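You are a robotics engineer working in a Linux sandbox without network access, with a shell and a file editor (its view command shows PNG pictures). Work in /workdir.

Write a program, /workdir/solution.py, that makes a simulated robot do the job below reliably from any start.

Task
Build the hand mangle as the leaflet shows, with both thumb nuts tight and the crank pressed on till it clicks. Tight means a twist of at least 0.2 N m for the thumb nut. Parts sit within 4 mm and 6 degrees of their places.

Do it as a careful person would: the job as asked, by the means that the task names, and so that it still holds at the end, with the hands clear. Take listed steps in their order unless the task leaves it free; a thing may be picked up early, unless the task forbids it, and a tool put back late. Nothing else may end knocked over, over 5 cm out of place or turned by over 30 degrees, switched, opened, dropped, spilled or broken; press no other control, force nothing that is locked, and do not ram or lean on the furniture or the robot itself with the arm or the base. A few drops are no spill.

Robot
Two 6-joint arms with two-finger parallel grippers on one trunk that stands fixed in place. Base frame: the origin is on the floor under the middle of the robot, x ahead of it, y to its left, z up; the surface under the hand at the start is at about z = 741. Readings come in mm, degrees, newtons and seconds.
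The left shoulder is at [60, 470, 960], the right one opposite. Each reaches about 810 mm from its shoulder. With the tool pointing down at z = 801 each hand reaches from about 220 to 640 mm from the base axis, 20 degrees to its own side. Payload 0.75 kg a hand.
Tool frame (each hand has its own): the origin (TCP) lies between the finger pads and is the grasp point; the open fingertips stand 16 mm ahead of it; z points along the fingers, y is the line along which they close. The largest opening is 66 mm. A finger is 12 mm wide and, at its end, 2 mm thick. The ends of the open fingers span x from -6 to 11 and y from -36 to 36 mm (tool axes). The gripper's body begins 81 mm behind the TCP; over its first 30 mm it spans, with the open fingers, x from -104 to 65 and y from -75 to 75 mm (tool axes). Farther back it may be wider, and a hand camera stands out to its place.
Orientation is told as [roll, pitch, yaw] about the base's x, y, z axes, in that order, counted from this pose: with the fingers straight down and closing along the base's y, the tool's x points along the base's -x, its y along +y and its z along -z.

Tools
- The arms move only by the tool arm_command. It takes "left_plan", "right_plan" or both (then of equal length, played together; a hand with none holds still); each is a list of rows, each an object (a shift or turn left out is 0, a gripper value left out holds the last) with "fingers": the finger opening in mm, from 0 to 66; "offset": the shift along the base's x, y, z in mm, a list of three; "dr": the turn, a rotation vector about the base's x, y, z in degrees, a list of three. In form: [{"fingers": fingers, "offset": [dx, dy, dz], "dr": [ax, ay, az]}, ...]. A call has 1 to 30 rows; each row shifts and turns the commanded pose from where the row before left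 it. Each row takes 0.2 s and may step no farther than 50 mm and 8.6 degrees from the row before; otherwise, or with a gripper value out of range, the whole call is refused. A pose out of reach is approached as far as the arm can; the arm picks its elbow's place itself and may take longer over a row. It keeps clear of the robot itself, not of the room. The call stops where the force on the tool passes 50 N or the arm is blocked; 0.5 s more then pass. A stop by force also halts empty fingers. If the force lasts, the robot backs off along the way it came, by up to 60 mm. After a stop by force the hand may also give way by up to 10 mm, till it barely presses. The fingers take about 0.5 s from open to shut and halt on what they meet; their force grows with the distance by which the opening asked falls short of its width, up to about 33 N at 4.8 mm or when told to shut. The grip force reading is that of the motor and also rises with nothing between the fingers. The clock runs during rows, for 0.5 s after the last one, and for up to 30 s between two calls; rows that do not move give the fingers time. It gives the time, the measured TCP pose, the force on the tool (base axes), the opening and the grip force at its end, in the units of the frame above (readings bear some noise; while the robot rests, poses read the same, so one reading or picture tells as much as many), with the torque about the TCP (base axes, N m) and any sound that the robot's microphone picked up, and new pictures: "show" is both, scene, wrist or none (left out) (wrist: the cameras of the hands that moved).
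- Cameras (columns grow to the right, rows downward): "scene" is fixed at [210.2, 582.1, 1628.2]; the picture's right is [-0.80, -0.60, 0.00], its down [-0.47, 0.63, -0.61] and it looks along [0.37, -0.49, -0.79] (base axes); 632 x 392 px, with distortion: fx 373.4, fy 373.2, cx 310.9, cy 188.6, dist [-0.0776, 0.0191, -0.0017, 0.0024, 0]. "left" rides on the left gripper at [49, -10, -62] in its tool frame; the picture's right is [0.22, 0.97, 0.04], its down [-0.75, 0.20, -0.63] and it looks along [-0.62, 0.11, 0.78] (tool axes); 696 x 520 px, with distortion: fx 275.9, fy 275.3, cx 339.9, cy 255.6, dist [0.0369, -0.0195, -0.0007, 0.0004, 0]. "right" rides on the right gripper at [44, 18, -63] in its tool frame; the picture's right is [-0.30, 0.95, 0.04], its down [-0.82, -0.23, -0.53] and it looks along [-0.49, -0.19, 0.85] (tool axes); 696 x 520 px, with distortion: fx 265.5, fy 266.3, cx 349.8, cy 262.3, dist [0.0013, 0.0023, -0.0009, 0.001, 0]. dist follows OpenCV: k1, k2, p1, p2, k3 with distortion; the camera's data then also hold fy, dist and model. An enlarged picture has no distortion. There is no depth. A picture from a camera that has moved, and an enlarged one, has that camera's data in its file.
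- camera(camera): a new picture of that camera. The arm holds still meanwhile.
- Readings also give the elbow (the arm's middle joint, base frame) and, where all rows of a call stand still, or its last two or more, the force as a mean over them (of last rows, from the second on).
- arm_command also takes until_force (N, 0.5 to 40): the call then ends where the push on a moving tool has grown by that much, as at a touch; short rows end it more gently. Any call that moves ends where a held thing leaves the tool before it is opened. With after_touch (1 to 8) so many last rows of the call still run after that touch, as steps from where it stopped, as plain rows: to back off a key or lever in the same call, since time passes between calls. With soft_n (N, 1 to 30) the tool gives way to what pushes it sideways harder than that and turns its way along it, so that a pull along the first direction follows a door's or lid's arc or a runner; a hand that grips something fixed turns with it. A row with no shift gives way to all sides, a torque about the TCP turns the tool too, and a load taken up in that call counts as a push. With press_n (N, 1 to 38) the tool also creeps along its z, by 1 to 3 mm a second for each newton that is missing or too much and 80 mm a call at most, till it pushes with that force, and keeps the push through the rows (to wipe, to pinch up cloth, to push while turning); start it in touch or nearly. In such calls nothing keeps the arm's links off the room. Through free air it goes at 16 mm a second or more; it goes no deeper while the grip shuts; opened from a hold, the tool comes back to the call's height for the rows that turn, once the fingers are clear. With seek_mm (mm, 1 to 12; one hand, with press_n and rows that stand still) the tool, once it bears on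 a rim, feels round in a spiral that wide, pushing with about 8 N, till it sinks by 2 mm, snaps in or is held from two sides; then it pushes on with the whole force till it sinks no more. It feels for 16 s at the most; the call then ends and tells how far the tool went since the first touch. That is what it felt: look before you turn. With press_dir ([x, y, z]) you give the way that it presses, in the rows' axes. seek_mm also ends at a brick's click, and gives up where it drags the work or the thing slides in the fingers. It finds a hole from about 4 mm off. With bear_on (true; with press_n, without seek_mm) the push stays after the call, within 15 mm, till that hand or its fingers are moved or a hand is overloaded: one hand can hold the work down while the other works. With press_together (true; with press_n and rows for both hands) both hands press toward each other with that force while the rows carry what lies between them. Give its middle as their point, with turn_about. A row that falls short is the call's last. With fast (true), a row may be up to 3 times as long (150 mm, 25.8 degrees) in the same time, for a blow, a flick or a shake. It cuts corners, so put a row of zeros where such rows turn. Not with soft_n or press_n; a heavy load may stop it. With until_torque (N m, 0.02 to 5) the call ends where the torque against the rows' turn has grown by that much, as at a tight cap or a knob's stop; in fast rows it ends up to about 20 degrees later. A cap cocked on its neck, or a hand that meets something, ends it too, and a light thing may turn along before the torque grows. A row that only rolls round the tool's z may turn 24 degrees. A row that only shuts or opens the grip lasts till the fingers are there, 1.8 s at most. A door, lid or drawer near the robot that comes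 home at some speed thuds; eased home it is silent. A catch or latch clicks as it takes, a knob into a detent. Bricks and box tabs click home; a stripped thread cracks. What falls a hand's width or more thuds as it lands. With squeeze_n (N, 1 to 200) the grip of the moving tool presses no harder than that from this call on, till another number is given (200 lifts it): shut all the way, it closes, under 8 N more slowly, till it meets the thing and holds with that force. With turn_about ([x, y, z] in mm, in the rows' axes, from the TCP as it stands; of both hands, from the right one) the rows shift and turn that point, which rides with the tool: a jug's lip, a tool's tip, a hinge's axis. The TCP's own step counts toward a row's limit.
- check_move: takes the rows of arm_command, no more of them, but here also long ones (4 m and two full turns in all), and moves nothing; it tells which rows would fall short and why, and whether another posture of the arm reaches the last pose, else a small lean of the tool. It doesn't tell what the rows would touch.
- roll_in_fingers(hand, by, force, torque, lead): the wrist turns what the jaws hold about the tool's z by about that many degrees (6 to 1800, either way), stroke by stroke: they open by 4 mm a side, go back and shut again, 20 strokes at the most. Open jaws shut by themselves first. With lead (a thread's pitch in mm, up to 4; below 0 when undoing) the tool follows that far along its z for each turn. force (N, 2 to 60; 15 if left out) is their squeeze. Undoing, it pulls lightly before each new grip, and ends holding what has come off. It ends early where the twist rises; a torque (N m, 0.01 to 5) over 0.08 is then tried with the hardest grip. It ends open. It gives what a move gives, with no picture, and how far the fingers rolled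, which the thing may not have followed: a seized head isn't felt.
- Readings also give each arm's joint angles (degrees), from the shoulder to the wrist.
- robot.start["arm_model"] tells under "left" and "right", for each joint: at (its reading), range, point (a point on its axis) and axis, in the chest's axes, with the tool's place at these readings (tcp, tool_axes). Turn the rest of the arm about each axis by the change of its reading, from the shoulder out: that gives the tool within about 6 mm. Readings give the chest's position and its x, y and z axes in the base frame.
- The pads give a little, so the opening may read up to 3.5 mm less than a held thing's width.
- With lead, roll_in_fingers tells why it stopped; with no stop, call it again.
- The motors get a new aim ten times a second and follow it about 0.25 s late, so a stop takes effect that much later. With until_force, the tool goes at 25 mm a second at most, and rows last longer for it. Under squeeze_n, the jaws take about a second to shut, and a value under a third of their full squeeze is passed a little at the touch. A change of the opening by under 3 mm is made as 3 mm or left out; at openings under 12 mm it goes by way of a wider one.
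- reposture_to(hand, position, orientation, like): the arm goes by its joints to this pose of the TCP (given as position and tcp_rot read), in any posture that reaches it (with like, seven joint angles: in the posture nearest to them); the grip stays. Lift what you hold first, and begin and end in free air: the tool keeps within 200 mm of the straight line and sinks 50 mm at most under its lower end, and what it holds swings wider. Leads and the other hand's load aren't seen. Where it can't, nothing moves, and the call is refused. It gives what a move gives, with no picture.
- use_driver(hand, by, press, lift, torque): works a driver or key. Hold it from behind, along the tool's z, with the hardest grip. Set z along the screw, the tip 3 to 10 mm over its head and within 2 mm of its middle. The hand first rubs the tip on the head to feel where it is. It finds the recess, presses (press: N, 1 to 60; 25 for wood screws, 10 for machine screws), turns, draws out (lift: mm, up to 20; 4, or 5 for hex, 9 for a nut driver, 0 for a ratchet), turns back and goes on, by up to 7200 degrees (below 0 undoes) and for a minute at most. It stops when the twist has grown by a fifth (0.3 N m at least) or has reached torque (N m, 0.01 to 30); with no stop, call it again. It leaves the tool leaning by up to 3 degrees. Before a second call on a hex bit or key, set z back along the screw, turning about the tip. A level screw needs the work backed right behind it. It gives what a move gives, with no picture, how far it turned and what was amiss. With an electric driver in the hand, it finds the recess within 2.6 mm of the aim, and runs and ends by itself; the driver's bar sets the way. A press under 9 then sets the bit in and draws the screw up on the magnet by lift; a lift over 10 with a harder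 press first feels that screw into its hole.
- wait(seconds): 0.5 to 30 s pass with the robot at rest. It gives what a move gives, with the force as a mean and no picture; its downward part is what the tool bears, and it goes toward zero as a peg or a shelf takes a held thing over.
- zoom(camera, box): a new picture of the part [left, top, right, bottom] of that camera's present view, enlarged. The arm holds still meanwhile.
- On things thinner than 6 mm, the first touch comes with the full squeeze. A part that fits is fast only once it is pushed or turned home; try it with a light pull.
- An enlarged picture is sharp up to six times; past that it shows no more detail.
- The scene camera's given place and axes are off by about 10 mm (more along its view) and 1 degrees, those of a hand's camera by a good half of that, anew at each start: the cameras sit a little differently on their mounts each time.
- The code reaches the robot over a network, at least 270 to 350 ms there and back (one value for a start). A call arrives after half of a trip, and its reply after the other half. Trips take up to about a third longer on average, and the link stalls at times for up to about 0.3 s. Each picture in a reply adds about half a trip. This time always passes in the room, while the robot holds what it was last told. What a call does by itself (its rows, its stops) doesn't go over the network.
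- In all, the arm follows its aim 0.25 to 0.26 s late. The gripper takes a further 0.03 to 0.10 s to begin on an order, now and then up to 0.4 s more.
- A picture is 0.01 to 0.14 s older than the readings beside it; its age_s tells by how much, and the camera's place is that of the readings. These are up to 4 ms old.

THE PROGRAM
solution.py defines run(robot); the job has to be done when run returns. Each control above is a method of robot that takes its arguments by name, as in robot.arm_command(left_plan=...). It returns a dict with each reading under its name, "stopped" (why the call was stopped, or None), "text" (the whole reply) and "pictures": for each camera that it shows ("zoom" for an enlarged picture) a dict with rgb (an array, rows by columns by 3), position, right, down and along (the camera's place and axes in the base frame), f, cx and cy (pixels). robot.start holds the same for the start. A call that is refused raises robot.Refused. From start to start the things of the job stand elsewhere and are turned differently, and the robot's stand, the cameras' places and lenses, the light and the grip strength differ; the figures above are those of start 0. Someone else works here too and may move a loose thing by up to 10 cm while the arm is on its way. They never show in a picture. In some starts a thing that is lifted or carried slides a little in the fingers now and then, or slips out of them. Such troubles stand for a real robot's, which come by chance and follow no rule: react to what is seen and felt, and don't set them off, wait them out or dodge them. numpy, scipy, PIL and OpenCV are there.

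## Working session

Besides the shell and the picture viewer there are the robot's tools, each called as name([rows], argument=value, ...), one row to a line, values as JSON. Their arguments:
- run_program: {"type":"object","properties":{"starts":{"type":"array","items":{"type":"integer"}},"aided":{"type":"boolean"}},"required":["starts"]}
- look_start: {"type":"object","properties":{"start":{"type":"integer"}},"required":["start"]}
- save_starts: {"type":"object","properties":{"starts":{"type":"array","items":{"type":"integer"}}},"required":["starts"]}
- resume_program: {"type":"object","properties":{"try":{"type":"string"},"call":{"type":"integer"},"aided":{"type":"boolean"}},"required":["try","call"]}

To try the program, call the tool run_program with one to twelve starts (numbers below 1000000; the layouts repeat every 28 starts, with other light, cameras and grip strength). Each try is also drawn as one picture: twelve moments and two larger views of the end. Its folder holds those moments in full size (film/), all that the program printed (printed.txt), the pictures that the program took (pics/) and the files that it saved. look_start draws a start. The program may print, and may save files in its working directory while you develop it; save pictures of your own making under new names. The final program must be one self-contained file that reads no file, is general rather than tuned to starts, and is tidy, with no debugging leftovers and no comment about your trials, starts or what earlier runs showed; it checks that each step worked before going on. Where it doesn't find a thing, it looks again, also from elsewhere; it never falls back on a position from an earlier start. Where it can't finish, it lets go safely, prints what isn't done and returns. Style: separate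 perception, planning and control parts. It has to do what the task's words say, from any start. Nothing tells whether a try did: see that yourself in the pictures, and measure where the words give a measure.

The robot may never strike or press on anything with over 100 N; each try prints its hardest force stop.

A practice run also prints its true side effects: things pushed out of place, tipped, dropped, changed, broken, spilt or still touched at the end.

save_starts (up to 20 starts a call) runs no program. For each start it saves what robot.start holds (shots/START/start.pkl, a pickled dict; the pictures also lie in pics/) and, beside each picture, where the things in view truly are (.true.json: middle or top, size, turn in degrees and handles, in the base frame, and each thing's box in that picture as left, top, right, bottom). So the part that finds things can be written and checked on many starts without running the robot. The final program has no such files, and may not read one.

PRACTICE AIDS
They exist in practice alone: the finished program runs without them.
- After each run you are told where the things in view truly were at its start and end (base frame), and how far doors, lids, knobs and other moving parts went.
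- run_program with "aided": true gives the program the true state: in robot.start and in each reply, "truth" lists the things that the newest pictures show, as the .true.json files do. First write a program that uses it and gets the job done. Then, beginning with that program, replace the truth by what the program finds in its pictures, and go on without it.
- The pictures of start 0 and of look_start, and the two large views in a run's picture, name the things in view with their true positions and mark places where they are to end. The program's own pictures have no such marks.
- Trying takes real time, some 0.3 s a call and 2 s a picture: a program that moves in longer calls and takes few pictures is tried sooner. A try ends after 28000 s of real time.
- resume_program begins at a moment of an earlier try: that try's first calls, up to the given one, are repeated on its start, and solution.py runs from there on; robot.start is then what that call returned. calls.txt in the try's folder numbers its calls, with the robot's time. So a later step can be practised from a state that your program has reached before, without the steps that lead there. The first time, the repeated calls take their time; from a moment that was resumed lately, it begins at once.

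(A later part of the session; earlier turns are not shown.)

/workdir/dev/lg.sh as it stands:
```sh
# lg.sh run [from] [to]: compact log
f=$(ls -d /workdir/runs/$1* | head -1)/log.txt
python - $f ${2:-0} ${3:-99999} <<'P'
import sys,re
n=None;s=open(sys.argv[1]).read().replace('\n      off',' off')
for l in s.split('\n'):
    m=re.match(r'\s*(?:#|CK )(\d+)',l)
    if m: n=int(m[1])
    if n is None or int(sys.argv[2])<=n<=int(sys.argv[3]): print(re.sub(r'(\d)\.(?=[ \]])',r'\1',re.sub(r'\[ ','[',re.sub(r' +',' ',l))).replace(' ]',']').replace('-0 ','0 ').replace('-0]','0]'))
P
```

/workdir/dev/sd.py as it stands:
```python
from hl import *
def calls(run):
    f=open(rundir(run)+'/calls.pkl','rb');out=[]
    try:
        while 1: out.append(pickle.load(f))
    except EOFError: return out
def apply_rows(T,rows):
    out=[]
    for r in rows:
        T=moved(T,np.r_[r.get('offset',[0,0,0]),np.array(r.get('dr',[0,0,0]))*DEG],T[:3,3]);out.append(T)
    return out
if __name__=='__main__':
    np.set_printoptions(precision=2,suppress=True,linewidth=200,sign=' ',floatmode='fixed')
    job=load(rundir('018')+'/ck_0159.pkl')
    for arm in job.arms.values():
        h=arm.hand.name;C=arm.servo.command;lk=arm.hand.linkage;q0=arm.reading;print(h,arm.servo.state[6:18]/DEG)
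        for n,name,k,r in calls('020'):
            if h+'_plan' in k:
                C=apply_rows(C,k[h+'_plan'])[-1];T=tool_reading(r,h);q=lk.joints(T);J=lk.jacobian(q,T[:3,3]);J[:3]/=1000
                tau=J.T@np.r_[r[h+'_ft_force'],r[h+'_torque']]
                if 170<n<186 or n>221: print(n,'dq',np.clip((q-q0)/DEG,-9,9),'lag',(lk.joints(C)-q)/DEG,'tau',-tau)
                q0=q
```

```bash
cd /workdir; cat src/h2_fasten.py src/i_job.py
```

```text
# =============================================================================
# Control: fastening
# =============================================================================

TIGHT = 0.3


def bears_twist(arm, nut):
    """Turns the held nut on by small steps, and tells whether it then stands against the wanted twist."""
    for _ in range(4):
        if arm.hand.opening < 20:
            break
        arm.send(arm.servo.rows(arm.about_tool([turn(-arm.aim[2, :3], 3 * DEG, apply(inverse(arm.aim), nut.middle))])), until_torque=2 * TIGHT)
        if arm.hand.opening > 20 and arm.reply[arm.hand.name + '_torque'][2] >= TIGHT:
            return True
    return False


def turn_once(arm, nut, stroke):
    """Gives a nut one stroke; returns True if it has got tight, and else goes back for the next."""
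    scene, hand = arm.scene, arm.hand
    scene.sway()
    scene.estimate.loosen({nut: 1}, nut.middle, freedom(nut.middle, (0, 0, 2)))
    arm.look(nut, scene.the(BASE))
    start = shift(*nut.middle) @ stroke[0]
    if norm((hand.tool.pose - start)[:3, 3]) > 3:
        arm.glide(shift(z=18) @ start)
        arm.glide(start, pace=7)
    postures = arm.about_tool(inverse(stroke[0]) @ shift(z=-0.7) @ stroke)
    arm.fingers(0)
    if abs(hand.opening - NUT.pinches[0].width) < 3 and arm.send(arm.servo.rows(postures[1:]), until_torque=TIGHT) and bears_twist(arm, nut):
        return True
    arm.fingers(45)
    arm.follow(postures[norm(postures - arm.reading, axis=1).argmin()::-1])
    return False


def screw_down(arm, nut, stroke):
    """Turns a nut stroke by stroke till it is tight."""
    arm.fingers(WIDEST)
    arm.scene.sway()
    arm.travel(shift(*nut.middle) @ stroke[0], short_by=50)
    arm.look(nut)
    arm.travel(shift(*nut.middle) @ stroke[0])
    try:
        tight = any(turn_once(arm, nut, stroke) for _ in range(500 // len(stroke)))
    finally:
        let_go(arm, 45, 45)
    arm.look(nut)
    if not tight:
        raise Trouble("a thumb nut doesn't get tight")
    nut.fast = True


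def swing(arm, crank, carry, angle):
    """Turns the fitted crank about its axle by this angle."""
    start = swing_of(crank)
    if not reach_for(arm, crank, carry):
        return
    grip(arm, crank, carry)
    hold = inverse(crank.pose) @ arm.hand.tool.pose
    arm.push(*(crank.pose @ turn(X, step) @ hold for step in np.linspace(0, angle + wrap(start - swing_of(crank)), 12)))
    arm.relax()
    before, after = (apply(T, (PAD_MIDDLE, 0, FINGERTIP - carry.pinch.depth))[1:] for T in (hold, inverse(crank.pose) @ arm.hand.tool.pose))
    crank.local = crank.local @ turn(X, np.arctan2(*before) - np.arctan2(*after))
    arm.scene.unsettle(crank, 0.5)
    let_go(arm, carry.stop.opening(carry.pinch))
    arm.look(crank)
# =============================================================================
# The job
# =============================================================================

VIEWS = {'right': [(290, -490, 1070, -140, 5, 130), (450, -560, 1100, -180, 0, 90), (350, -100, 1070, -30, 35, 170),
                   (390, -140, 1060, -10, 30, -20), (440, 0, 1040, 100, 40, 150), (560, -170, 1100, 60, 30, 140),
                   (520, -230, 1040, 110, 50, -160), (400, -270, 1050, 60, 50, -170), (340, -340, 1080, -80, 10, -170)],
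         'left': [(500, 480, 1060, 110, 5, -150), (500, 140, 1040, 30, 40, 140), (380, 120, 1030, 60, 25, 170),
                  (350, 0, 1030, -30, 40, 0), (390, 130, 1050, -100, 45, -120), (480, 190, 1080, -90, 50, 170),
                  (290, 430, 1100, -80, 50, -110)]}


class Job:
    def __init__(self, robot):
        self.scene, self.steps, self.arms = Scene(robot.start), leaflet_steps(), {}
        for hand in self.scene.hands.values():
            self.arms[hand] = Arm(robot, self.scene, hand, self.arms.values())
        self.lost = True

    def arm_for(self, hand):
        """This hand's arm, with the other one out of its way."""
        for arm in self.arms.values():
            if arm.hand is not hand:
                arm.park()
        return self.arms[hand]

    def tour(self, hand):
        """Pictures of the whole table from a hand's camera."""
        arm, pictures = self.arm_for(hand), []
        arm.park()
        arm.fingers(WIDEST)
        for view in VIEWS[hand.name]:
            arm.travel(leaning(*view))
            pictures.append(arm.robot.camera(camera=hand.name)['pictures'][hand.name])
        arm.park()
        return pictures

    def close_ups(self, things):
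        """Pictures of some things from nearby and from several sides."""
        for hand, arm in self.arms.items():
            for thing in () if hand.held else things:
                for view in plan_views(self.scene, hand, thing, 160 + 0.8 * thing.kind.shape.radius, 3):
                    self.arm_for(hand).travel(view)
                    yield arm.snap()

    def survey(self):
        """Finds the base, the parts and the table; later on, finds again what has moved, and takes a closer look at that."""
        scene, first, shots = self.scene, len(self.scene.things) < 2, []
        for hand in reversed(self.arms):
            if not hand.held:
                pictures = self.tour(hand)
                if first:
                    hand.align_camera(pictures)
                shots += [Shot(hand, data) for data in pictures]
        if first:
            scene.explore(shots)
        doubtful = [] if first else scene.recheck(shots)
        shots += self.close_ups(doubtful + [scene.the(board) for board in BOARDS if scene.missing()])
        scene.find_anew(shots, [thing for thing in doubtful if thing.loose or not scene.stays(shots, thing)])
        for thing in scene.things:
            thing.missed = False
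        self.lost = False

    def carry(self, thing, *demands):
        """Takes a part and puts it down again, as the first carry of its plan says; returns False if there is no plan."""
        for _ in range(7):
            carries = plan_carries(self.scene, thing, *demands)
            if not carries:
                break
            arm = self.arm_for(carries[0].hand)
            try:
                if not thing.holder:
                    pick(arm, thing, carries[0])
                elif carries[0].stop.giver:
                    hand_over(arm, self.arms[carries[1].hand], thing, *carries[:2])
                else:
                    put(arm, thing, carries[0])
                    return True
            except Trouble:
                thing.failed_grips.append(carries[0].grip)
                raise
        if carries or thing.holder:
            raise Trouble(f'no hand gets a useful hold of the {thing.kind.name}')
        return False

    def pairs(self):
        """The empty seats in their order, each with the part that is to go there, or None."""
        pairs = []
        for step in self.steps:
            seats = [seat for seat in step if not self.scene.part_in(seat)]
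            parts = [thing for thing in self.scene.things if thing.kind is step[0].kind and thing.loose]
            pairs += zip(seats, sorted(parts, key=lambda thing: (not thing.holder, -thing.middle[1])) + [None, None])
        return pairs

    def lay_out(self, site, blocking=(), lanes=()):
        """Moves the blocking parts out of some lanes, and those that the mangle would wall in if it were built on this site."""
        scene, pairs = self.scene, [pair for pair in self.pairs() if pair[1]]
        for seat, thing in pairs:
            before = itertools.takewhile(lambda other: other is not seat, itertools.chain(*self.steps))
            built = BASE.shape.placed(site) + [solid for other in before for solid in other.kind.shape.placed(site @ other.place)]
            bare = Room(scene, *(other for other in scene.things if other.kind not in FIXTURES), extra=built)
            later = Access(scene, thing, bare).cost
            if thing in blocking or (later > 4 and later > Access(scene, thing, Room(scene, thing)).cost + 3):
                self.carry(thing, seat_stops(site, seat), [*built, *lanes], bare)

    def make_room(self):
        """Slides the base into good reach."""
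        base = self.scene.the(BASE)
        site, blocking = plan_base_shift(self.scene)
        if not np.allclose(site, base.pose, atol=5):
            self.lay_out(site, blocking, [base_lane(base.pose, site)])
            slide_base(list(self.arms.values()), self.scene, site)

    def clear_way(self, thing):
        """Moves the parts that keep the hands from a thing."""
        scene = self.scene
        access = Access(scene, thing, Room(scene, *scene.lying()))
        blocking = [other for other in scene.lying() if other is not thing and access.barred_by(other.solids)]
        if not blocking:
            raise Lost(f'no hand can bring the {thing.kind.name} to its place')
        self.lay_out(scene.the(BASE).pose, blocking, [Solid(np.r_[access.balls[:, :3], corners(thing.middle - 50, thing.middle + 50)])])

    def draw_near(self, thing):
        """Drags a part into better reach if it could at best be taken far askew."""
        if Access(self.scene, thing, Room(self.scene, *self.scene.lying())).cost > 13:
            hand, hold, way = plan_drag(self.scene, thing)
            if hand:
                drag(self.arm_for(hand), thing, hold, way)

    def fill(self, seat):
        """Brings a part into a seat unless there is one, and returns it."""
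        for number in range(7):
            if self.scene.part_in(seat):
                return self.scene.part_in(seat)
            thing = dict(self.pairs())[seat]
            if thing is None:
                raise Lost(f"the {seat.kind.name} isn't to be seen")
            if not (number or thing.holder):
                self.draw_near(thing)
            if not self.carry(thing, seat_stops(self.scene.the(BASE).pose, seat)):
                self.clear_way(thing)
        raise Trouble(f"the {seat.kind.name} doesn't get nearer to its place")

    def tighten(self, seat):
        nut = self.fill(seat)
        hand, stroke = plan_stroke(self.scene, nut)
        screw_down(self.arm_for(hand), nut, stroke)

    def hang(self, seat):
        crank = self.fill(seat)
        for near_enough in (3.5, 3.5, 3.5, 5, 10, 10, 10):
            if abs(swing_of(crank)) < near_enough * DEG:
                return
            carry, angle = plan_swing(self.scene, crank)
            swing(self.arm_for(carry.hand), crank, carry, angle)
        raise Trouble("the crank doesn't hang down")

    def free_hands(self, wholly):
        """Lets go of all but a carried part, and of that too if asked or if it isn't seen in the fingers."""
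        for hand, arm in self.arms.items():
            if hand.emptied:
                self.scene.drop(hand)
            if arm.shut and not hand.held:
                let_go(arm, min(hand.opening + 14, WIDEST))
        for hand, arm in self.arms.items():
            if hand.held and (wholly or self.scene.observe(arm.snap(), hand.held)):
                self.lost = True
                lay_aside(self.arm_for(hand))

    def attempt(self, action, *arguments, tries=7):
        """Does something, and after a trouble puts things right and tries again; returns whether it has worked."""
        for number in range(tries):
            try:
                self.free_hands(wholly=number % 2 == 0)
                if self.lost or any(thing.missed for thing in self.scene.things):
                    self.survey()
                action(*arguments)
                return True
            except (Trouble, np.linalg.LinAlgError) as trouble:
                print('Trouble:', trouble)
                self.lost |= isinstance(trouble, Lost) or number == 3
        return False

    def build(self):
        """Goes through the leaflet's steps, as far as they can be done."""
        self.attempt(self.make_room, tries=6)
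        for step in self.steps:
            self.attempt(lambda: self.lay_out(self.scene.the(BASE).pose), tries=2)
            if not all(self.attempt(self.fill, seat) for seat in step):
                return
            for seat in step:
                if seat.kind in (NUT, CRANK):
                    self.attempt(self.tighten if seat.kind is NUT else self.hang, seat, tries=4)

    def stand_clear(self):
        for action in (lambda: self.free_hands(wholly=True), *(arm.park for arm in self.arms.values())):
            try:
                action()
            except Trouble as trouble:
                print('Trouble:', trouble)

    def undone(self):
        for seat in itertools.chain(*self.steps):
            part = self.scene.part_in(seat)
            if not part or (part.kind not in (POST, CRANK) and part.misfit > 2):
                yield f"a {seat.kind.name} isn't in its place"
            elif part.kind is NUT and not part.fast:
                yield "a thumb nut isn't tight"


def run(robot):
    job = Job(robot)
    try:
        job.build()
    finally:
        job.stand_clear()
        undone = list(job.undone())
        print('Not done: ' + '; '.join(undone) if undone else 'The mangle is built.')
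```

```bash
cd /workdir; cat src/f1_plan.py src/f3_route.py
```

```text
# =============================================================================
# Planning: clearance and grips
# =============================================================================

STANDOFF = 75.0
HEADROOM = 18.0


class Room:
    """What hands and carried parts have to keep clear of."""

    FAR = 25.0

    def __init__(self, scene, *without, extra=()):
        self.level = scene.level
        self.boards = [thing.solids[0] for thing in scene.things if thing.kind in BOARDS]
        self.bodies = [*STAND, *scene.bodies(*without), *extra]

    @classmethod
    def gaps(cls, centres, radii, solids):
        """For each set of balls, its least gap to the solids."""
        sets, count = centres.shape[:2]
        centres, radii = centres.reshape(-1, 3), np.tile(radii, sets)
        order = np.argsort(centres[:, 2] - radii)
        centres, radii = centres[order], radii[order]
        lows, highs = (centres - radii[:, None] - cls.FAR).T.copy(), (centres + radii[:, None] + cls.FAR).T.copy()
        gaps = np.full(sets, cls.FAR)
        for solid in solids:
            low, high = solid.box
            n = np.searchsorted(lows[2], high[2])
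            near = np.flatnonzero((lows[0, :n] < high[0]) & (highs[0, :n] > low[0]) & (lows[1, :n] < high[1]) & (highs[1, :n] > low[1]))
            if len(near):
                np.minimum.at(gaps, order[near] // count, solid.distance(centres[near]) - radii[near])
        return gaps

    def clearance(self, hand, tools, balls):
        """For each tool pose, how far the balls on it and the forearm keep from the bodies, and from the floors."""
        centres = (tools[:, :3, :3] @ balls[:, :3].T + tools[:, :3, 3:]).transpose(0, 2, 1)
        joints = hand.linkage.chain(hand.linkage.joints(tools))[1]
        forearm = joints[:, 3:4] + np.array([[0.15], [0.3], [0.5]]) * (joints[:, 2:3] - joints[:, 3:4])
        centres, radii = np.concatenate([centres, forearm], 1), np.r_[balls[:, 3], 34, 34, 34]
        floors = np.minimum((centres[..., 2] - radii).min(1) - self.level, self.gaps(centres, radii, self.boards))
        return self.gaps(centres, radii, self.bodies), floors


def shortfall(value, wanted, least):
    """A cost that is 0 at the wanted value, 1 at the least one and infinite below that."""
    return np.where(value < least, np.inf, (np.maximum(wanted - value, 0) / (wanted - least)) ** 2)


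def lean_of(directions):
    return np.arccos(np.clip(-directions[..., 2], -1, 1))


@lru_cache(maxsize=None)
def family_costs(gripper, kind):
    """What each family of grips costs by itself; infinite where the part is in the hand's way."""
    pinches, grips = kind.grips
    balls = np.array([gripper.balls(pinch.width + 8) for pinch in pinches])
    centres = balls[..., :3] @ grips[:, 0, :3, :3].transpose(0, 2, 1) + grips[:, :1, :3, 3]
    clear = Room.gaps(centres, balls[0, :, 3], kind.shape.solids) > 2
    return np.where(clear, [pinch.cost for pinch in pinches], np.inf)


@dataclass(eq=False)
class Stop:
    """A pose at which a part is taken or left, and the shift that takes it clear of there.

    play is how much wider than the part the fingers open; skew turns and tilts them against it.
    With a giver, that hand holds the part in the air for the other one, and each keeps to its side of the robot's middle.
    """
    pose: np.ndarray
    way: np.ndarray
    toll: float = 0.0
    seat: Seat = None
    play: float = 14.0
    skew: tuple = (0.0, 0.0)
    giver: Hand = None

    def opening(self, pinch):
        return float(np.clip(pinch.width + self.play, 13, WIDEST))

    def risk(self, pinch):
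        """What it costs that the fingers may not open wide enough, or not both meet their faces, askew as they are."""
        yaw, tilt = np.abs(self.skew)
        spans = pinch.width / np.cos(yaw) + 12 * np.tan(yaw) + 24 * tilt < WIDEST - 9
        return 12 * shortfall(2 * pinch.run - pinch.width * np.tan(yaw), 12, 7) if spans else np.inf

    def tools(self, grips):
        tools = self.pose @ grips
        if any(self.skew):
            tips = tools[:, :3] @ (PAD_MIDDLE, 0, FINGERTIP - 4, 1)
            tilts = Rotation.from_rotvec(self.skew[1] * unit(np.cross(Z, tools[:, :3, 1]))).as_matrix()
            tools[:, :3, 3] -= tips
            tools[:, :3] = spins(2, self.skew[0]) @ tilts @ tools[:, :3]
            tools[:, :3, 3] += tips
        return tools


class Grips:
    """The grips on a part by family and symmetry; those like one that has failed cost more.

    If the part is held, the last family is the present grip, which is judged mildly.
    """

    def __init__(self, scene, thing):
        self.kind, self.hands = thing.kind, list(scene.hands.values())
        self.pinches, self.poses = thing.kind.grips
        self.own = np.array([family_costs(hand.gripper, thing.kind) / 2 for hand in self.hands])
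        for grip in thing.failed_grips:
            apart = inverse(grip) @ self.poses
            self.own += 0.6 * ((norm(apart[..., :3, 3], axis=-1) < 12) & (np.trace(apart, axis1=2, axis2=3) > 2 + 2 * np.cos(20 * DEG))).any(1)
        self.holders = np.array([hand.held is thing for hand in self.hands])
        self.grace = np.r_[np.zeros(len(self.pinches)), 1]
        for hand in itertools.compress(self.hands, self.holders):
            self.pinches = [*self.pinches, hand.pinch]
            self.poses = np.r_[self.poses, [np.array(thing.kind.symmetries) @ inverse(thing.local)]]
            self.own = np.c_[self.own, np.where(self.holders, hand.pinch.cost / 2, np.inf)]

    def present(self):
        costs = np.full((*self.own.shape, self.poses.shape[1]), np.inf)
        costs[self.holders, -1, 0] = 0
        return np.concatenate(costs)

    def costs(self, stop, room=None):
        """What the grips cost at a stop, with a row for each hand and family; without a room only reach counts."""
        return np.concatenate([self._costs(hand, own, stop, room) for hand, own in zip(self.hands, self.own)])

    def _costs(self, hand, own, stop, room):
        costs = np.repeat(own[:, None] * (3 if stop.seat else 1), self.poses.shape[1], 1)
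        downward = self.poses[..., :3, :3].transpose(0, 1, 3, 2) @ -stop.pose[2, :3]
        costs[(downward[..., 2] < -0.05) | (np.abs(downward[..., 1]) > (1.1 if stop.seat else 0.5))] = np.inf
        if any(stop.skew):
            costs += [[stop.risk(pinch)] for pinch in self.pinches]
        if norm(stop.pose[:3, 3] - hand.linkage.shoulder) > 830 + self.kind.shape.radius:
            costs[:] = np.inf
        lifts = [shift(*(share * stop.way + HEADROOM * unit(stop.way))) for share in (1, 0.6, 0.2)]
        if room and stop.giver:
            room = copy(room)
            room.bodies = [*room.bodies, Solid(corners((0, 0, 0), (1000, -hand.linkage.shoulder[1], 2000)))]

        def reach(tools, families):
            slack = Linkage.slack(hand.posture(tools))
            good = slack > 0.2
            if good.any():
                others = np.array([lifts[0] @ tools[good], tools[good] @ shift(z=-STANDOFF)])
                slack[good] = np.minimum(slack[good], Linkage.slack(hand.posture(others)).min(0))
            slack += 0.4 * self.grace[families]
            view = lean_of(tools[:, :3, :3] @ unit(-hand.gripper.lens))
            reserve = 1 - hand.linkage.burden(hand.posture(tools), self.kind.mass)
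            return (3 * shortfall(slack, 1.7, 0.7) + 6 * shortfall(reserve, 0.12, -0.12)
                    + (lean_of(tools[:, :3, 2]) / (55 * DEG)) ** 2 + (view / (60 * DEG)) ** 4 + bool(stop.seat) * (view / (70 * DEG)) ** 12)

        def crowding(tools, families):
            gaps, openings = np.zeros((2, len(tools))), np.array([stop.opening(self.pinches[family]) for family in families])
            for opening in np.unique(openings):
                alike = tools[openings == opening]
                path = np.concatenate([alike @ shift(z=-back) for back in (0, 20, 45, STANDOFF)] + [lift @ alike for lift in lifts])
                gaps[:, openings == opening] = np.reshape(room.clearance(hand, path, hand.gripper.balls(opening)), (2, -1, len(alike))).min(1)
            bodies, floors = gaps + 2.5 * self.grace[families]
            return 4 * shortfall(bodies + 3 * bool(stop.seat), 12, 2) + 2 * shortfall(floors, 5, -1)

        for rule in (reach, crowding) if room else (reach,):
            left = np.isfinite(costs)
            if left.any():
                costs[left] += rule(stop.tools(self.poses[left]), np.nonzero(left)[0])
        return costs
# =============================================================================
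# Planning: routes through free air
# =============================================================================

def stride(linkage, postures):
    """The length of each step between postures, in mm, with turns counted at the rate that the arm allows."""
    tools = linkage.tool(np.asarray(postures))
    cosine = ((tools[1:, :3, :3] * tools[:-1, :3, :3]).sum((1, 2)) - 1) / 2
    return np.maximum(norm(np.diff(tools[:, :3, 3], axis=0), axis=1), np.arccos(np.clip(cosine, -1, 1)) * 50 / (8.6 * DEG))


def joint_line(a, b, hump=0.0):
    """Postures from a to b, with the shoulder raised by the hump half way."""
    shares = np.linspace(0, 1, int((np.abs(b - a) @ (600, 500, 400, 250, 250, 200) + 600 * hump) / 35) + 2)[:, None]
    return a + shares * (b - a) - hump * np.sin(np.pi * shares) * np.eye(6)[1]


def plan_route(scene, hand, start, end):
    """Postures that lead from one to another well clear of things, one for each row of a command."""
    unseen = [] if scene.things else [Solid(corners((200, -800, 0), (1000, 800, scene.level + 220)))]
    room, balls = Room(scene, hand.held, extra=scene.other(hand).solids + unseen), hand.bulk()
    heavy = bool(hand.held) and hand.held.kind in ROLLERS

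    def gaps(postures):
        return np.minimum(*room.clearance(hand, hand.tool_at(postures), balls))

    least = min(5.0, gaps(np.array([start, end])).min() - 1.5)
    stiffest = min(0.2, Linkage.slack(np.array([start, end])).min() - 0.05)

    def cost(postures):
        if Linkage.slack(postures).min() < stiffest:
            return np.inf
        risk = 1 + 40 * shortfall(gaps(postures), Room.FAR, least)
        overload = np.interp(hand.linkage.burden(postures[1:], hand.held.kind.mass), (0.92, 0.94, 0.96), (0, 0.02, 0.5)) if heavy else 0
        hoisting = np.sum(overload * np.maximum(-np.diff(postures[:, 1]), 0))
        return (stride(hand.linkage, postures) + 1e-6) @ np.maximum(risk[1:], risk[:-1]) + 1e5 * hoisting

    def exits(q):
        tool = hand.tool_at(q)
        inward = unit((hand.linkage.shoulder - tool[:3, 3]) * (1, 1, 0))
        ways = [q[None]] + [joint_line(q, q - angle * DEG * np.eye(6)[1]) for angle in (10, 20, 35)]
        slants = [unit(steepness * Z - X) for steepness in (0, 1, 4) if heavy]
        for way, length in itertools.product((Z, -tool[:3, 2], unit(Z + inward), inward, *slants), (20, 50, 120, 200)[not heavy:]):
            ways.append(hand.posture(np.array([shift(*way * step) @ tool for step in np.linspace(0, length, length // 20 + 1)])))
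        return [(price, way) for price, way in zip(map(cost, ways), ways) if np.isfinite(price)]

    options = []
    for (out_cost, out), (in_cost, into), hump in itertools.product(exits(start), exits(end), np.array([0, 12, 25, 40]) * DEG):
        between = joint_line(out[-1], into[-1], hump)
        options.append((out_cost + in_cost + stride(hand.linkage, between).sum(), out_cost + in_cost, out, between, into))
    best, route = np.inf, None
    for bound, ends, out, between, into in sorted(options, key=lambda option: option[0]):
        if bound > best - 100:
            break
        total = ends + cost(between)
        if total < best:
            best, route = total, np.r_[out, between, into[::-1]]
    if route is None:
        raise Trouble(f'the {hand.name} arm finds no free route')
    pace = np.clip(2 * gaps(route), 16, 45)
    times = stride(hand.linkage, route) / np.minimum(pace[1:], pace[:-1])
    ticks = np.r_[0, np.cumsum(np.maximum(times, np.abs(np.diff(route[:, 2])) / (0.14 * (route[1:, 2] - 10 * DEG))))]
    rows = np.linspace(0, ticks[-1], int(ticks[-1]) + 2)[1:]
    return np.transpose([np.interp(rows, ticks, angles) for angles in route.T])


def plan_vantage(scene, shot, tool, points):
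    """A pose near this one from which the camera sees the points past the held part, as this picture shows that."""
    hand = shot.hand
    steps = np.array([(far * np.cos(angle), far * np.sin(angle), up)
                      for far, angle, up in itertools.product((25, 45, 70), np.arange(12) * np.pi / 6, (0, 30))])
    tools = np.array([shift(*step) @ tool for step in steps])
    then = hand.tool_at(shot.reading)
    held = hand.held.kind.shape.placed(then @ hand.held.local)
    seen = [shot.shows(apply(then @ inverse(T), points), held).mean() for T in tools]
    gaps = np.minimum(*Room(scene, hand.held).clearance(hand, tools, hand.bulk()))
    costs = norm(steps, axis=1) / 300 - seen + shortfall(gaps, 15, 7) + shortfall(Linkage.slack(hand.posture(tools)), 1.5, 0.8)
    return tools[costs.argmin()] if np.isfinite(costs.min()) else tool


def plan_views(scene, hand, thing, distance, count):
    """Poses from which a hand's camera sees a thing from some distance, from sides as different as can be."""
    if not count:
        return []
    tools = np.array([leaning(0, 0, 0, *angles) for angles in itertools.product(range(0, 360, 30), (10, 35, 60), range(0, 360, 45))])
    rays = (tools @ hand.camera.local)[:, :3, :3] @ unit((0, -0.3, 1))
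    eyes = thing.middle - distance * rays
    tools[:, :3, 3] = eyes - (tools @ hand.camera.local)[:, :3, 3]
    good = (Linkage.slack(hand.posture(tools)) > 0.6) & (lean_of(rays) < 55 * DEG)
    if good.any():
        good[good] = np.minimum(*Room(scene, hand.held).clearance(hand, tools[good], hand.bulk())) > 20
    screens, points = scene.bodies(thing), apply(thing.pose, thing.kind.shape.core)
    merits = np.array([1 - np.any([solid.hides(points, eye, -1) for solid in screens], 0).mean() for eye in eyes[good]])
    views, taken = [], [unit(thing.middle - hand.camera.pose[:3, 3])]
    for _ in range(min(count, good.sum())):
        best = (merits - (rays[good] @ np.transpose(taken)).max(1)).argmax()
        views.append(tools[good][best])
        taken.append(rays[good][best])
    return views
```

```bash
cd /workdir; cat src/f2_plan.py
```

```text
# =============================================================================
# Planning: carrying parts, by way of the table where one grip won't do
# =============================================================================

class FloorMap:
    """For each cell of the table, the height of the floor and how far it runs on level and free."""

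    CELL = 3.0
    LOW, SIZE = np.array([150, -750]), (500, 230)

    def __init__(self, scene, bodies):
        self.height = np.zeros(self.SIZE, np.float32)
        for solid in (scene.the(kind).solids[0] for kind in FLOORS):
            self._paint(solid, solid.box[1][2])
        for solid in bodies:
            self._paint(solid, 0)
        self.free = sum(self.CELL * cv2.distanceTransform(np.uint8(self.height == height), cv2.DIST_L2, 5)
                        for height in np.unique(self.height)[1:])

    def _paint(self, solid, height):
        cells = np.rint((solid.vertices[:, :2] - self.LOW) / self.CELL).astype(np.int32)
        cv2.fillConvexPoly(self.height, cv2.convexHull(cells), float(height))

    def cells(self, points):
        cells = np.clip(np.rint((points[..., :2] - self.LOW) / self.CELL).astype(int), 0, np.array(self.SIZE[::-1]) - 1)
        return cells[..., 1], cells[..., 0]


def footprint(points):
    """Points that cover the shadow of a set of points."""
    hull = points[ConvexHull(points[:, :2]).vertices] * (1, 1, 0)
    rim = np.concatenate([np.linspace(a, b, int(norm(b - a) / 12) + 1, endpoint=False) for a, b in zip(hull, np.roll(hull, 1, 0))])
    return np.concatenate([hull.mean(0) + share * (rim - hull.mean(0)) for share in (1, 0.6, 0.2)])


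def free_stops(scene, thing, bodies):
    """Poses in which a part can be put down: for each turn of it, the roomiest one in each patch of the table."""
    kind = thing.kind
    chocks = [scene.the(LEFT_BOARD).solids[0]] if kind.shape.radius < 60 else []
    floor = FloorMap(scene, [*bodies, *chocks])
    patches = np.array(list(itertools.product(range(230, 680, 56), range(-616, 616, 56), [0])))
    places = patches[:, None] + np.array(list(itertools.product(range(0, 56, 14), range(0, 56, 14), [0])))
    stops = []
    for number, down in enumerate(kind.downs[1:] if kind is POST else kind.downs[:1 if thing.tilt < 0.7 else None]):
        for yaw in np.arange(0, kind.span(down) - 0.01, (15 if kind.shape.radius > 60 else 30) * DEG):
            rest = turn(Z, yaw) @ kind.rest(down)
            free = floor.free[floor.cells(places[:, :, None] + footprint(apply(rest, kind.shape.vertices)))].min(2)
            for patch, gaps in zip(places, free):
                if gaps.max() >= 12:
                    place = patch[gaps.argmax()]
                    toll = 5 + 2 * shortfall(gaps.max(), 30, 12) + 3 * bool(number)
                    stops.append(Stop(shift(*place[:2], floor.height[floor.cells(place)]) @ rest, 12 * Z, toll))
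    return stops


def meeting_stops(scene, kind):
    """Poses in which a part can be handed over."""
    turns = [turn(X, pitch * DEG) @ turn(Z, yaw) for pitch in range(-45, 46, 15) for yaw in (0, np.pi) if kind.waist]
    return [Stop(shift(*(330, 0, scene.level + 260) - apply(T, kind.waist)) @ T, Z, 7, giver=hand) for T in turns for hand in scene.hands.values()]


@dataclass
class Carry:
    """One pick and put: grip is the tool's pose on the part, goal the part's pose as it is left."""
    hand: Hand
    pinch: Pinch
    grip: np.ndarray
    source: Stop
    stop: Stop
    goal: np.ndarray

    def tool(self, T):
        """The tool's pose for taking the part where it has this pose."""
        return T @ inverse(self.source.pose) @ self.source.tools(self.grip[None])[0]


def origins(thing):
    """The ways to take a part from where it lies: squarely, with little play, or askew."""
    way = thing.lift * Z
    skews = [skew for skew in itertools.product((0, -20, 20, -38, 38), (0, -12, 12, -22, 22)) if any(skew)]
    return [Stop(thing.pose, way), Stop(thing.pose, way, 2, play=7),
            *(Stop(thing.pose, way, 5 + (yaw / 20) ** 2 + (tilt / 12) ** 2, None, 18 + 0.4 * abs(yaw), (yaw * DEG, tilt * DEG))
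              for yaw, tilt in skews)]


class Access:
    """The cheapest way to take a part in some room: its cost, and the balls that the hand sweeps."""

    def __init__(self, scene, thing, room):
        grips, self.cost, self.balls = Grips(scene, thing), np.inf, np.zeros((1, 4))
        for stop in origins(thing):
            costs = grips.costs(stop, room) + stop.toll if stop.toll < self.cost else self.cost
            if np.min(costs) < self.cost:
                hand, family, symmetry = np.unravel_index(costs.argmin(), (2, *grips.poses.shape[:2]))
                tool, balls = stop.tools(grips.poses[family])[symmetry], grips.hands[hand].gripper.balls(stop.opening(grips.pinches[family]))
                self.balls = np.concatenate([np.c_[apply(tool, balls[:, :3] - back * Z), balls[:, 3]] for back in (0, STANDOFF / 2, STANDOFF)])
                self.cost = costs.min()

    def barred_by(self, solids):
        return Room.gaps(self.balls[None, :, :3], self.balls[:, 3], solids)[0] < 8


def plan_carries(scene, thing, goals, future=(), goal_room=None, direct=False):
    """The cheapest carries that bring a part to one of the goals.

    The search is a shortest path over stops; a stop's clearance is only worked out once a path leads through it.
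    Given solids that will be there in future, the part is first put down clear of them.
    """
    grips, room, later = Grips(scene, thing), Room(scene, thing), Room(scene, thing, extra=future)
    starts = origins(thing)[:1 if thing.holder else None]
    stops, first, last = [*starts, *goals], len(starts), len(starts) + len(goals)
    exact = {0: grips.present()} if thing.holder else {}
    detour = bool(future) or bool(not direct and thing.holder and thing.holder.skew > 7 * DEG)
    costs = []

    def cheapest(most):
        table, tolls = np.array(costs), np.array([stop.toll for stop in stops])
        gives = np.repeat([[stop.giver is hand for hand in grips.hands] for stop in stops], len(grips.pinches), 1)
        taking, leaving = np.where(gives, np.inf, table), np.where(gives[:, ::-1], np.inf, table)
        reached = np.where(np.arange(len(stops)) < first, tolls, np.inf)
        paths, best = [[] for _ in stops], (np.inf, [])
        for length in range(most):
            sources = (reached[:, None] + taking).argmin(0)
            totals = reached[sources] + taking[sources, np.arange(table.shape[1])] + leaving
            reached = np.where(gives.any(1) & bool(future and not length), np.inf, totals.min(1) + tolls)
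            paths = [paths[sources[way]] + [(sources[way], way, end)] for end, way in enumerate(totals.argmin(1))]
            end = first + reached[first:last].argmin()
            if length >= detour and reached[end] < best[0]:
                best = (reached[end], paths[end])
            reached[:last] = np.inf
        return best

    def search(most):
        costs.extend(exact[n].min(1) if n in exact else grips.costs(stops[n]).min(1) + 0.4 for n in range(len(costs), len(stops)))
        while True:
            cost, path = cheapest(most)
            unchecked = {n for source, _, end in path for n in (source, end)} - set(exact)
            if not unchecked:
                return cost, path
            for n in unchecked:
                exact[n] = grips.costs(stops[n], room if n < first else (goal_room or room) if n < last else later)
                costs[n] = exact[n].min(1)

    cost, path = search(1)
    if not direct and cost > np.min(costs[:first]) + np.min(costs[first:]) + 6:
        stops += free_stops(scene, thing, later.bodies) + meeting_stops(scene, thing.kind)
        if thing.kind is LONG_ROLLER and not thing.holder:
            stops.append(Stop(turn(Z, np.pi, thing.pose[:3, 3]) @ thing.pose, 15 * Z, 4))
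        cost, path = search(4)
    carries = []
    for source, way, end in path:
        hand, family = divmod(way, len(grips.pinches))
        taken, left = (grips.poses[family, exact[n][way].argmin()] for n in (source, end))
        carries.append(Carry(grips.hands[hand], grips.pinches[family], taken, stops[source], stops[end], stops[end].pose @ left @ inverse(taken)))
    return carries


def plan_aside(scene, thing):
    """The best carry of a held part to anywhere on the table, or to just above it if the fingers stand out too far.

    If need be, a part that has swung in the fingers comes down aslant, so that the table turns it back.
    """
    stops, swing = free_stops(scene, thing, Room(scene, thing).bodies), thing.holder.grip @ thing.local
    for rise, share in ((0, 0), (8, 0), (4, 0.3), (6, 0.6), (16, 0), (8, 1)):
        slant = blend(np.eye(4), swing, share)
        dip = norm(apply(slant - np.eye(4), thing.kind.shape.vertices), axis=1).max()
        goals = [replace(stop, pose=shift(z=rise) @ stop.pose @ slant, way=stop.way + dip * Z) for stop in stops]
        for carry in plan_carries(scene, thing, goals, direct=True):
            return carry
    raise Trouble(f'there is no room to put the {thing.kind.name} down')


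def plan_drag(scene, thing):
    """The nearer hand, its tool's pose against a part with the shut fingertips on top, and a shift that brings that into better reach."""
    hand = min(scene.hands.values(), key=lambda hand: norm(hand.linkage.shoulder - thing.middle))
    room, out = Room(scene, thing), (thing.middle - hand.linkage.shoulder) * (1, 1, 0)
    floor, shadow, pull = FloorMap(scene, room.bodies), footprint(thing.skin), unit(out) * np.sign(450 - norm(out))
    leans = np.array([leaning(0, 0, 0, np.arctan2(out[1], out[0]) / DEG + aside, *angles) @ shift(-PAD_MIDDLE, 0, -FINGERTIP)
                      for aside, *angles in itertools.product((0, -12, 12), range(-24, 61, 4), range(0, 360, 30))])
    spots = [] if thing.kind in (POST, *ROLLERS) else [thing.middle + ahead * pull for ahead in (-6, 0.4 * thing.kind.shape.radius)]
    for spot, length, angle in itertools.product(spots, (80, 55, 30), (0, 25, -25, 50, -50)):
        plumb, way = spot + np.arange(40, -20, -0.5)[:, None] * Z, length * apply(turn(Z, angle * DEG), pull)
        inside = plumb[np.min([solid.distance(plumb) for solid in thing.solids], 0) < 0]
        heights = floor.height[floor.cells(shadow + np.linspace(0, way, 9)[:, None])]
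        if len(inside) and ((heights <= heights[0]) & (heights > 0))[:, heights[0] > 0].all():
            tools = shift(*inside[0]) @ leans
            gaps = np.min([room.clearance(hand, shift(*share * way) @ tools, hand.gripper.balls(13)) for share in (0, 0.5, 1)], (0, 1))
            costs = (shortfall(Linkage.slack(hand.posture(tools)), 1.5, 0.6) + shortfall(gaps, 15, 2)
                     + lean_of(tools[:, :3, 2]) + lean_of(tools[:, :3, :3] @ unit(-hand.gripper.lens)))
            if np.isfinite(costs.min()):
                return hand, inverse(thing.pose) @ tools[costs.argmin()], way
    return None, None, None


def seat_stops(base, seat):
    return [Stop(base @ seat.place @ entry, base[:3, :3] @ (seat.way - entry[:3, 3]), norm(rotation_vector(entry)) / 2, seat, 5)
            for entry in seat.entries]


def plan_base_shift(scene):
    """Where to slide the base so that the arms reach its top and what lies behind it, and the loose parts that lie in its way."""
    base = scene.the(BASE)
    loose = [thing for thing in scene.things if thing.loose]
    room = Room(scene, *(thing for thing in scene.things if thing.kind not in FIXTURES))
    floor, points = FloorMap(scene, room.bodies), footprint(BASE.shape.vertices)
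    least = min(floor.free[floor.cells(apply(base.pose, points))].min(), 9)
    into_table = inverse(scene.the(TABLE).pose)
    walled_in = [Access(scene, thing, room) for thing in loose if Access(scene, thing, Room(scene, *loose)).cost > 10]

    def strain(T):
        left, right = (apply(inverse(T), hand.linkage.shoulder) for hand in scene.hands.values())
        excess = [(norm(left - (-POST_X, POST_Y, 430)) - 595) / 20, (norm(right - (POST_X, POST_Y, 430)) - 595) / 25,
                  (norm(left[:2] - (0, AXLE_Y)) - 560) / 18, (120 - apply(into_table @ T, (0, -65, 0))[1]) / 25]
        return (np.maximum(excess, 0) ** 2).sum()

    def hindrance(T):
        return 8 * sum(access.barred_by(BASE.shape.placed(T)) for access in walled_in)

    options = []
    for x, y, yaw in itertools.product(range(-200, 41, 10), range(-80, 161, 10), np.arange(-24, 25, 4) * DEG):
        T = moved(base.pose, np.array([x, y, 0, 0, 0, yaw]), base.pose[:3, 3])
        if floor.free[floor.cells(apply(T, points))].min() >= least:
            options.append((strain(T) + 2 + np.hypot(x, y) / 100 + abs(yaw) * 3, T))
    best = (strain(base.pose) + hindrance(base.pose), base.pose, [])
    for cost, T in sorted(options, key=lambda option: option[0]):
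        if cost > best[0]:
            break
        way = np.concatenate([apply(blend(base.pose, T, share), points) for share in (0.25, 0.5, 0.75)])
        if floor.free[floor.cells(way)].min() >= least - FloorMap.CELL:
            lane = base_lane(base.pose, T)
            blocking = [thing for thing in loose if lane.distance(apply(thing.pose, thing.kind.shape.skin)).min() < 0]
            best = min(best, (cost + hindrance(T) + 0.6 * len(blocking), T, blocking), key=lambda option: option[0])
    return best[1:]


def base_lane(*poses):
    """The space that the base needs to slide between these poses."""
    return Solid(np.concatenate([apply(T, corners((-156, -78, -20), (156, 72, 60))) for T in poses]))


def plan_base_grips(scene, goal):
    """For each hand, a carry that holds the base by the pedestal on its side."""
    base = scene.the(BASE)
    grips, room = Grips(scene, base), Room(scene, base)
    source, stop = Stop(base.pose, Z), Stop(goal, Z)
    sides = np.sign([pinch.point[0] for pinch in grips.pinches])
    carries = []
    for number, (hand, side) in enumerate(zip(grips.hands, (-1, 1))):
        costs = (grips.costs(source, room) + grips.costs(stop, Room(scene, base))).reshape(2, -1)[number]
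        family = np.where(sides == side, costs, np.inf).argmin()
        if sides[family] != side or np.isinf(costs[family]):
            raise Trouble(f"the {hand.name} hand can't take hold of the base")
        carries.append(Carry(hand, grips.pinches[family], grips.poses[family, 0], source, stop, goal))
        room.bodies += [solid.placed(carries[-1].tool(base.pose)) for solid in hand.gripper.solids(WIDEST)]
    return carries


def plan_brace(scene, hand):
    """The pose, against the base, in which the shut fingertips of a hand bear on a front corner of its plate."""
    corner = shift(-POST_X * np.sign(hand.linkage.shoulder[1]), -40, 12)
    holds = np.array([corner @ leaning(0, 0, 0, *angles) @ shift(-PAD_MIDDLE, 0, -FINGERTIP)
                      for angles in itertools.product(range(0, 360, 20), (15, 25, 35, 45), range(0, 360, 30))])
    path = [scene.the(BASE).pose @ holds @ shift(z=-back) for back in (0, 25, STANDOFF)]
    costs = shortfall(Linkage.slack(hand.posture(np.array(path))).min(0), 2, 0.7) + (lean_of(holds[:, :3, 2]) / (30 * DEG)) ** 2
    room = Room(scene, scene.the(BASE), extra=scene.the(BASE).solids[1:] + scene.other(hand).solids)
    good = np.isfinite(costs)
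    if good.any():
        costs[good] += 4 * shortfall(np.min([room.clearance(hand, tools[good], hand.gripper.balls(13))[0] for tools in path], 0), 18, 6)
    if np.isinf(costs.min()):
        raise Trouble(f"the {hand.name} hand can't hold the base down")
    return holds[costs.argmin()]


def plan_stroke(scene, nut):
    """The hand that turns a nut best, and its tool's poses through a clockwise stroke, against the nut's middle."""
    room, best = Room(scene, nut), (0, None, None)
    for hand, lean in itertools.product(scene.hands.values(), range(-40, 41, 4)):
        grip = shift(z=3) @ leaning(0, 0, 0, 0, lean) @ shift(z=6 - FINGERTIP)
        grips = np.array([turn(Z, -angle * DEG) @ grip for angle in range(0, 600, 8)])
        tools = shift(*nut.middle) @ grips
        postures = hand.posture(tools)
        good = (Linkage.slack(postures) > 0.8) & (np.abs(np.gradient(postures, axis=0)).max(1) < 20 * DEG)
        if good.any():
            good[good] = room.clearance(hand, tools[good], hand.gripper.balls(45))[0] > 4
        for first, end in np.flatnonzero(np.diff(np.r_[0, good, 0])).reshape(-1, 2):
            spare = max(end - first - 28, 0) // 2
            stroke = grips[first + spare:end - spare]
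            best = max(best, (len(stroke) / (15 + abs(lean)), hand, stroke), key=lambda option: option[0])
    if not best[0]:
        raise Trouble('no hand can turn the thumb nut')
    return best[1:]


def swing_of(crank):
    """The angle of the fitted crank against hanging down."""
    return np.arctan2(-crank.local[1, 2], crank.local[2, 2])


def plan_swing(scene, crank):
    """A carry that turns the fitted crank as far toward hanging down as one grip allows, and the angle by which it does."""
    grips, room = Grips(scene, crank), Room(scene, crank)
    angles = np.linspace(0, -swing_of(crank), int(abs(swing_of(crank)) / (15 * DEG)) + 2)
    stops = [Stop(crank.pose @ turn(X, angle), crank.pose[:3, 0], seat=crank.seat) for angle in angles]
    costs = np.cumsum([grips.costs(stop, room)[:, 0] for stop in stops], 0)
    last = np.isfinite(costs.min(1)).sum() - 1
    if last < 1:
        raise Trouble('no hand can turn the crank')
    own = 3 * np.nan_to_num(grips.own.ravel(), posinf=0)
    hand, family = divmod((costs[last] / (last + 1) - own).argmin(), len(grips.pinches))
    return Carry(grips.hands[hand], grips.pinches[family], grips.poses[family, 0], stops[0], stops[last], stops[last].pose), angles[last]
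```

```bash
cd /workdir/dev; cat f.sh cl.py; sed -n 1,200p harness.py | wc -l; W=170 bash f.sh 059_start45 815 960 | head -90
```

```text
# f.sh run from to [from to ...]
r=$1; shift; while [ $# -gt 0 ]; do bash /workdir/dev/lg.sh $r $1 $2 | cut -c1-${W:-130} | grep -vE "^ #[0-9]+ [LR][0-9]+ z[0-9]+ F-?[0-9]+ *$|^CK|^TROU" | sed -E "s/'stopped': 'stopped in //; s/; the commanded.*//; s/ e\([-0-9,]*\)| e\?//"; shift 2; echo; done
"cl.py run from to: raw calls"
from sd import *
for n,name,k,r in calls(sys.argv[1]):
    if int(sys.argv[2])<=n<=int(sys.argv[3]) and name=='arm_command':
        for h in('left','right'):
            if h+'_plan' in k: print(n,h[0],len(k[h+'_plan']),np.sum([x.get('offset',[0,0,0]) for x in k[h+'_plan']],0).round(),np.round(r[h+'_position']),np.round(r[h+'_ft_force']),np.round(r[h+'_joint angles']) if '-j' in sys.argv else '',r['text'][:300] if r['stopped'] and '-t' in sys.argv else '')
143
 #815 R2 z986 F-4 off -0.7,0.3,1.4
 #816 R3 z967 F3 off 1.0,-0.6,1.1
 #817 R1 z966 F2 w27.2 
 #818 R28 z968 F-2 {'until_torque': 0.3} {row 23 (right hand): the torque grew by the amount asked
 #819 R1 z966 F3 {'until_torque': 0.6} 
 #820 R1 z966 F4 {'until_torque': 0.6} 
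 #821 R1 z966 F7 {'until_torque': 0.6} 
 #822 R1 z960 F-1 w45.0 
 #823 R5 z1004 F-4 off 0.9,0.2,-9.1 r1.5
 #824 base 80/87 | nut 59>65/126 d3.9,0.4 | bar 81/282 d1.5,0.8 | black 77/92 d1.1,0.3 | washer 43/65
PICK crank right pinch (18, 0, -28) skew [38 12] lean 3/67 from [675.6 -372.4 764.7] to [452.5 -151.7 824.9] seat t1658
 #825 R1 z999 F3 w40.1 
 #827 base 64/210 | crank 67>71/301 d1.6,0.5 
 #828 R3 z805 F2 off 0.3,0.3,1.1
 #829 base 58/218 | crank 69>72/368 
 #830 R5 z778 F5 off 3.6,-1.6,5.5 r0.8
 #831 R1 z776 F4 w6.7 
 #832 R5 z808 F-5 off -0.2,1.6,-1.5
 #833 crank* 67>66/280 d0.8,4.8 
PUT crank right pinch (18, 0, -28) skew [0 0] lean 8/61 from [652.2 -368.5 797.3] to [452.5 -151.7 824.9] seat t1676
 #835 base 75>76/151 | crank* 71/264 d0.6,1.2 
 #837 base 79>80/191 | crank* 72/265 | long 64/146 d1.5,0.3 | short 73/85 d1.2,0.6 | red 74/231 d1.3,1.7 | beech 80/110 d0.6,1.0 | black 71/208 d0.8,0.4 | spring 61/79 d1
 #839 crank* 72>71/264 | short 80/58 | red 83/141 | beech 83/37 | black 75/232 | spring 68/41
 #840 L1 z1103 F-3 w0.0 
 #842 base 52>55/377 d0.8,0.1 | long 65/162 | short 92/33 | pan 60/243 d1.3,0.7 | beech 88/36
 #843 L11 z777 F6 off -0.1,-0.6,1.8
 #847 crank* 70>71/265 | short 79/59 | red 83/147 | beech 84/35 | black 75/232 | spring 64/42
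 #848 R6 z856 F2 offR 0.1,-0.7,-0.9
 #849 crank* 71>72/265 | short 73/43 | red 83/97 | beech 74/28 | black 75/235 | spring 61/69
 miss 1.1 h 4.3 -0.3,-0.0,-0.9
 #850 R2 z856 F1 off 3.8,-4.4,-1.5 r0.9
 #851 crank* 71>72/268 | short 75/25 | red 81/96 | beech 66/23 | black 76/222 | spring 58/74
 arrived False h 12.0 [12 2.4 -1.4 0.3 -0.6 -0.5]
 #852 R14 z855 F-8 off 3.1,-1.0,-2.8
 #853 crank* 70/268 | short 76/25 | red 78/98 | beech 60/23 | black 77/226 | spring 62/74
 arrived False h 9.8 [9.8 2.3 -2.5 0 -0.3 -0.3]
 #854 R2 z854 F-1 off 3.1,-3.0,-3.3 r0.8
 #855 R1 z854 F0 off 3.3,-3.4,-3.4
 #856 crank* 74/265 | short 67/40 | red 80/94 | black 77/239 | spring 64/85
 arrived True h 0.5 [0.6 2.1 -3 -0.1 -0.6 -0.3]
 arrived True h 0.5 [0.6 2.1 -3 -0.1 -0.6 -0.3]
 #860 R4 z855 F-3 {row 4 (right hand): the arm was blocked
 #862 L1 z779 F4 w12.3 
 #863 L6 z836 F-4 off 4.2,-3.2,4.4 r0.8
 #864 base 57/371 d0.9,0.3 | long 69/100 | pan 82/197 d0.8,0.8
 #865 R4 z858 F-9 off -12.4,26.1,-0.3 r3.5
 #866 base 77/64 d1.2,0.0 | crank* 41>72/268 d3.6,4.5 | long 77/32 d1.2,0.2 | short 66/112 d1.3,0.2 | red 74/97 | beech 75/25 | black 80/259 d0.8,0.4 | spring 55/90
 #867 R26 z1092 F-4 {'heard': 'pop'} 
 #869 L1 z1104 F-1 w65.9 
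PUT crank right pinch (18, 0, -28) skew [0 0] lean 1/55 from [304.5 -522.3 1078.7] to [452.1 -151.9 825] seat t1772
 #886 crank* 70>73/270 d0.8,2.8 
 #888 base 75/242 | crank* 73>74/269 d0.2,1.1 | long 69/157 d1.6,0.2 | short 64/103 d0.8,0.4 | red 78/249 d1.5,1.2 | beech 79/110 d0.5,1.9 | black 72/263 d0.9,0.9 | sprin
 #890 crank* 58>71/271 d4.6,1.2 | short 76/31 | red 83/126 | beech 82/41 | black 77/199 | spring 67/37
 #891 L1 z1104 F-3 w0.0 
 #893 base 62>63/295 d0.9,0.2 | long 46/162 d0.8,0.3 | short 65/101 | pan 57/209 d1.0,0.6 | beech 82/159 d1.2,3.9 | black 73/45 d1.8,2.8 | red 68/221 d1.0,3.9
 #894 L11 z776 F3 off -0.1,-2.3,0.4
 #899 crank* 71/258 | short 82/30 | red 85/125 | beech 81/40 | black 85/171 | spring 64/37
 #900 R6 z860 F2 offR 0.6,-0.8,-0.8
 #901 crank* 72/258 | short 85/20 | red 82/109 | beech 71/32 | black 80/167 | spring 67/69
 miss 1.0 h 5.2 0.2,0.1,-0.8
 #902 R2 z860 F2 off 3.7,-6.6,-1.3 r0.7
 #903 crank* 71/254 | red 82/93 | beech 71/27 | black 80/146 | spring 66/73
 arrived False h 14.6 [14.6 1.6 -1.1 0 -0.2 -0.6]
 #904 R14 z862 F-5 off -0.1,-0.7,-0.2
 #905 crank* 74/261 | short 67/39 | red 77/103 | beech 65/28 | black 74/227 | spring 64/82
 arrived False h 11.3 [11.3 -0.4 0.2 -0.3 0.2 0.8]
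 #906 R2 z862 F4 off -0.2,-0.7,0.5
 #907 R1 z862 F5 off 1.3,-4.4,0.4
 #908 crank* 75>74/264 | short 70/67 d0.9,0.1 | bar 83/30 | red 82/50 | beech 76/20 | black 83/197 | spring 66/104
 arrived True h 0.9 [0.9 0.1 0.6 -0.5 -0.2 0.6]
 arrived True h 0.9 [0.9 0.1 0.6 -0.5 -0.2 0.6]
 #910 R1 z861 F3 off -1.1,0.7,0.2
 #911 R1 z861 F-4 off -1.5,1.6,0.2
 #914 L1 z778 F-3 w12.9 
 #915 L6 z828 F-4 off 1.0,-0.4,-1.5
 #916 base 61>62/270 d0.9,0.2 | long 50/139 | short 62/80 | pan 51/162 | beech 78/205 | red 68/159
 arrived True h 4.0 [4 -1.4 0.3 0 0.2 -0.2]
 #918 R1 z862 F-5 w18.4 
 #919 R10 z927 F-2 off -0.5,0.9,0.4
 #920 base 68/238 | crank 16>17/250 | crank 62/138 | short 82/265 | bar 77/331 d2.4,0.7 | red 71/119 | black 78/136
 seated [-14.3 -9.8 6.4 -30.8 4.4 1.8]
SWING right (47, 0, -57.5) -31 by 31
 #922 R1 z929 F0 w32.5 
 #925 base 51/196 d1.1,0.2 | crank 12>32/256 | long 59/49 | beech 81/22
 #926 R1 z835 F-4 off -0.4,0.2,-0.4
 #928 R1 z1102 F0 w65.5 
 #948 L1 z1105 F-2 w65.7 
```

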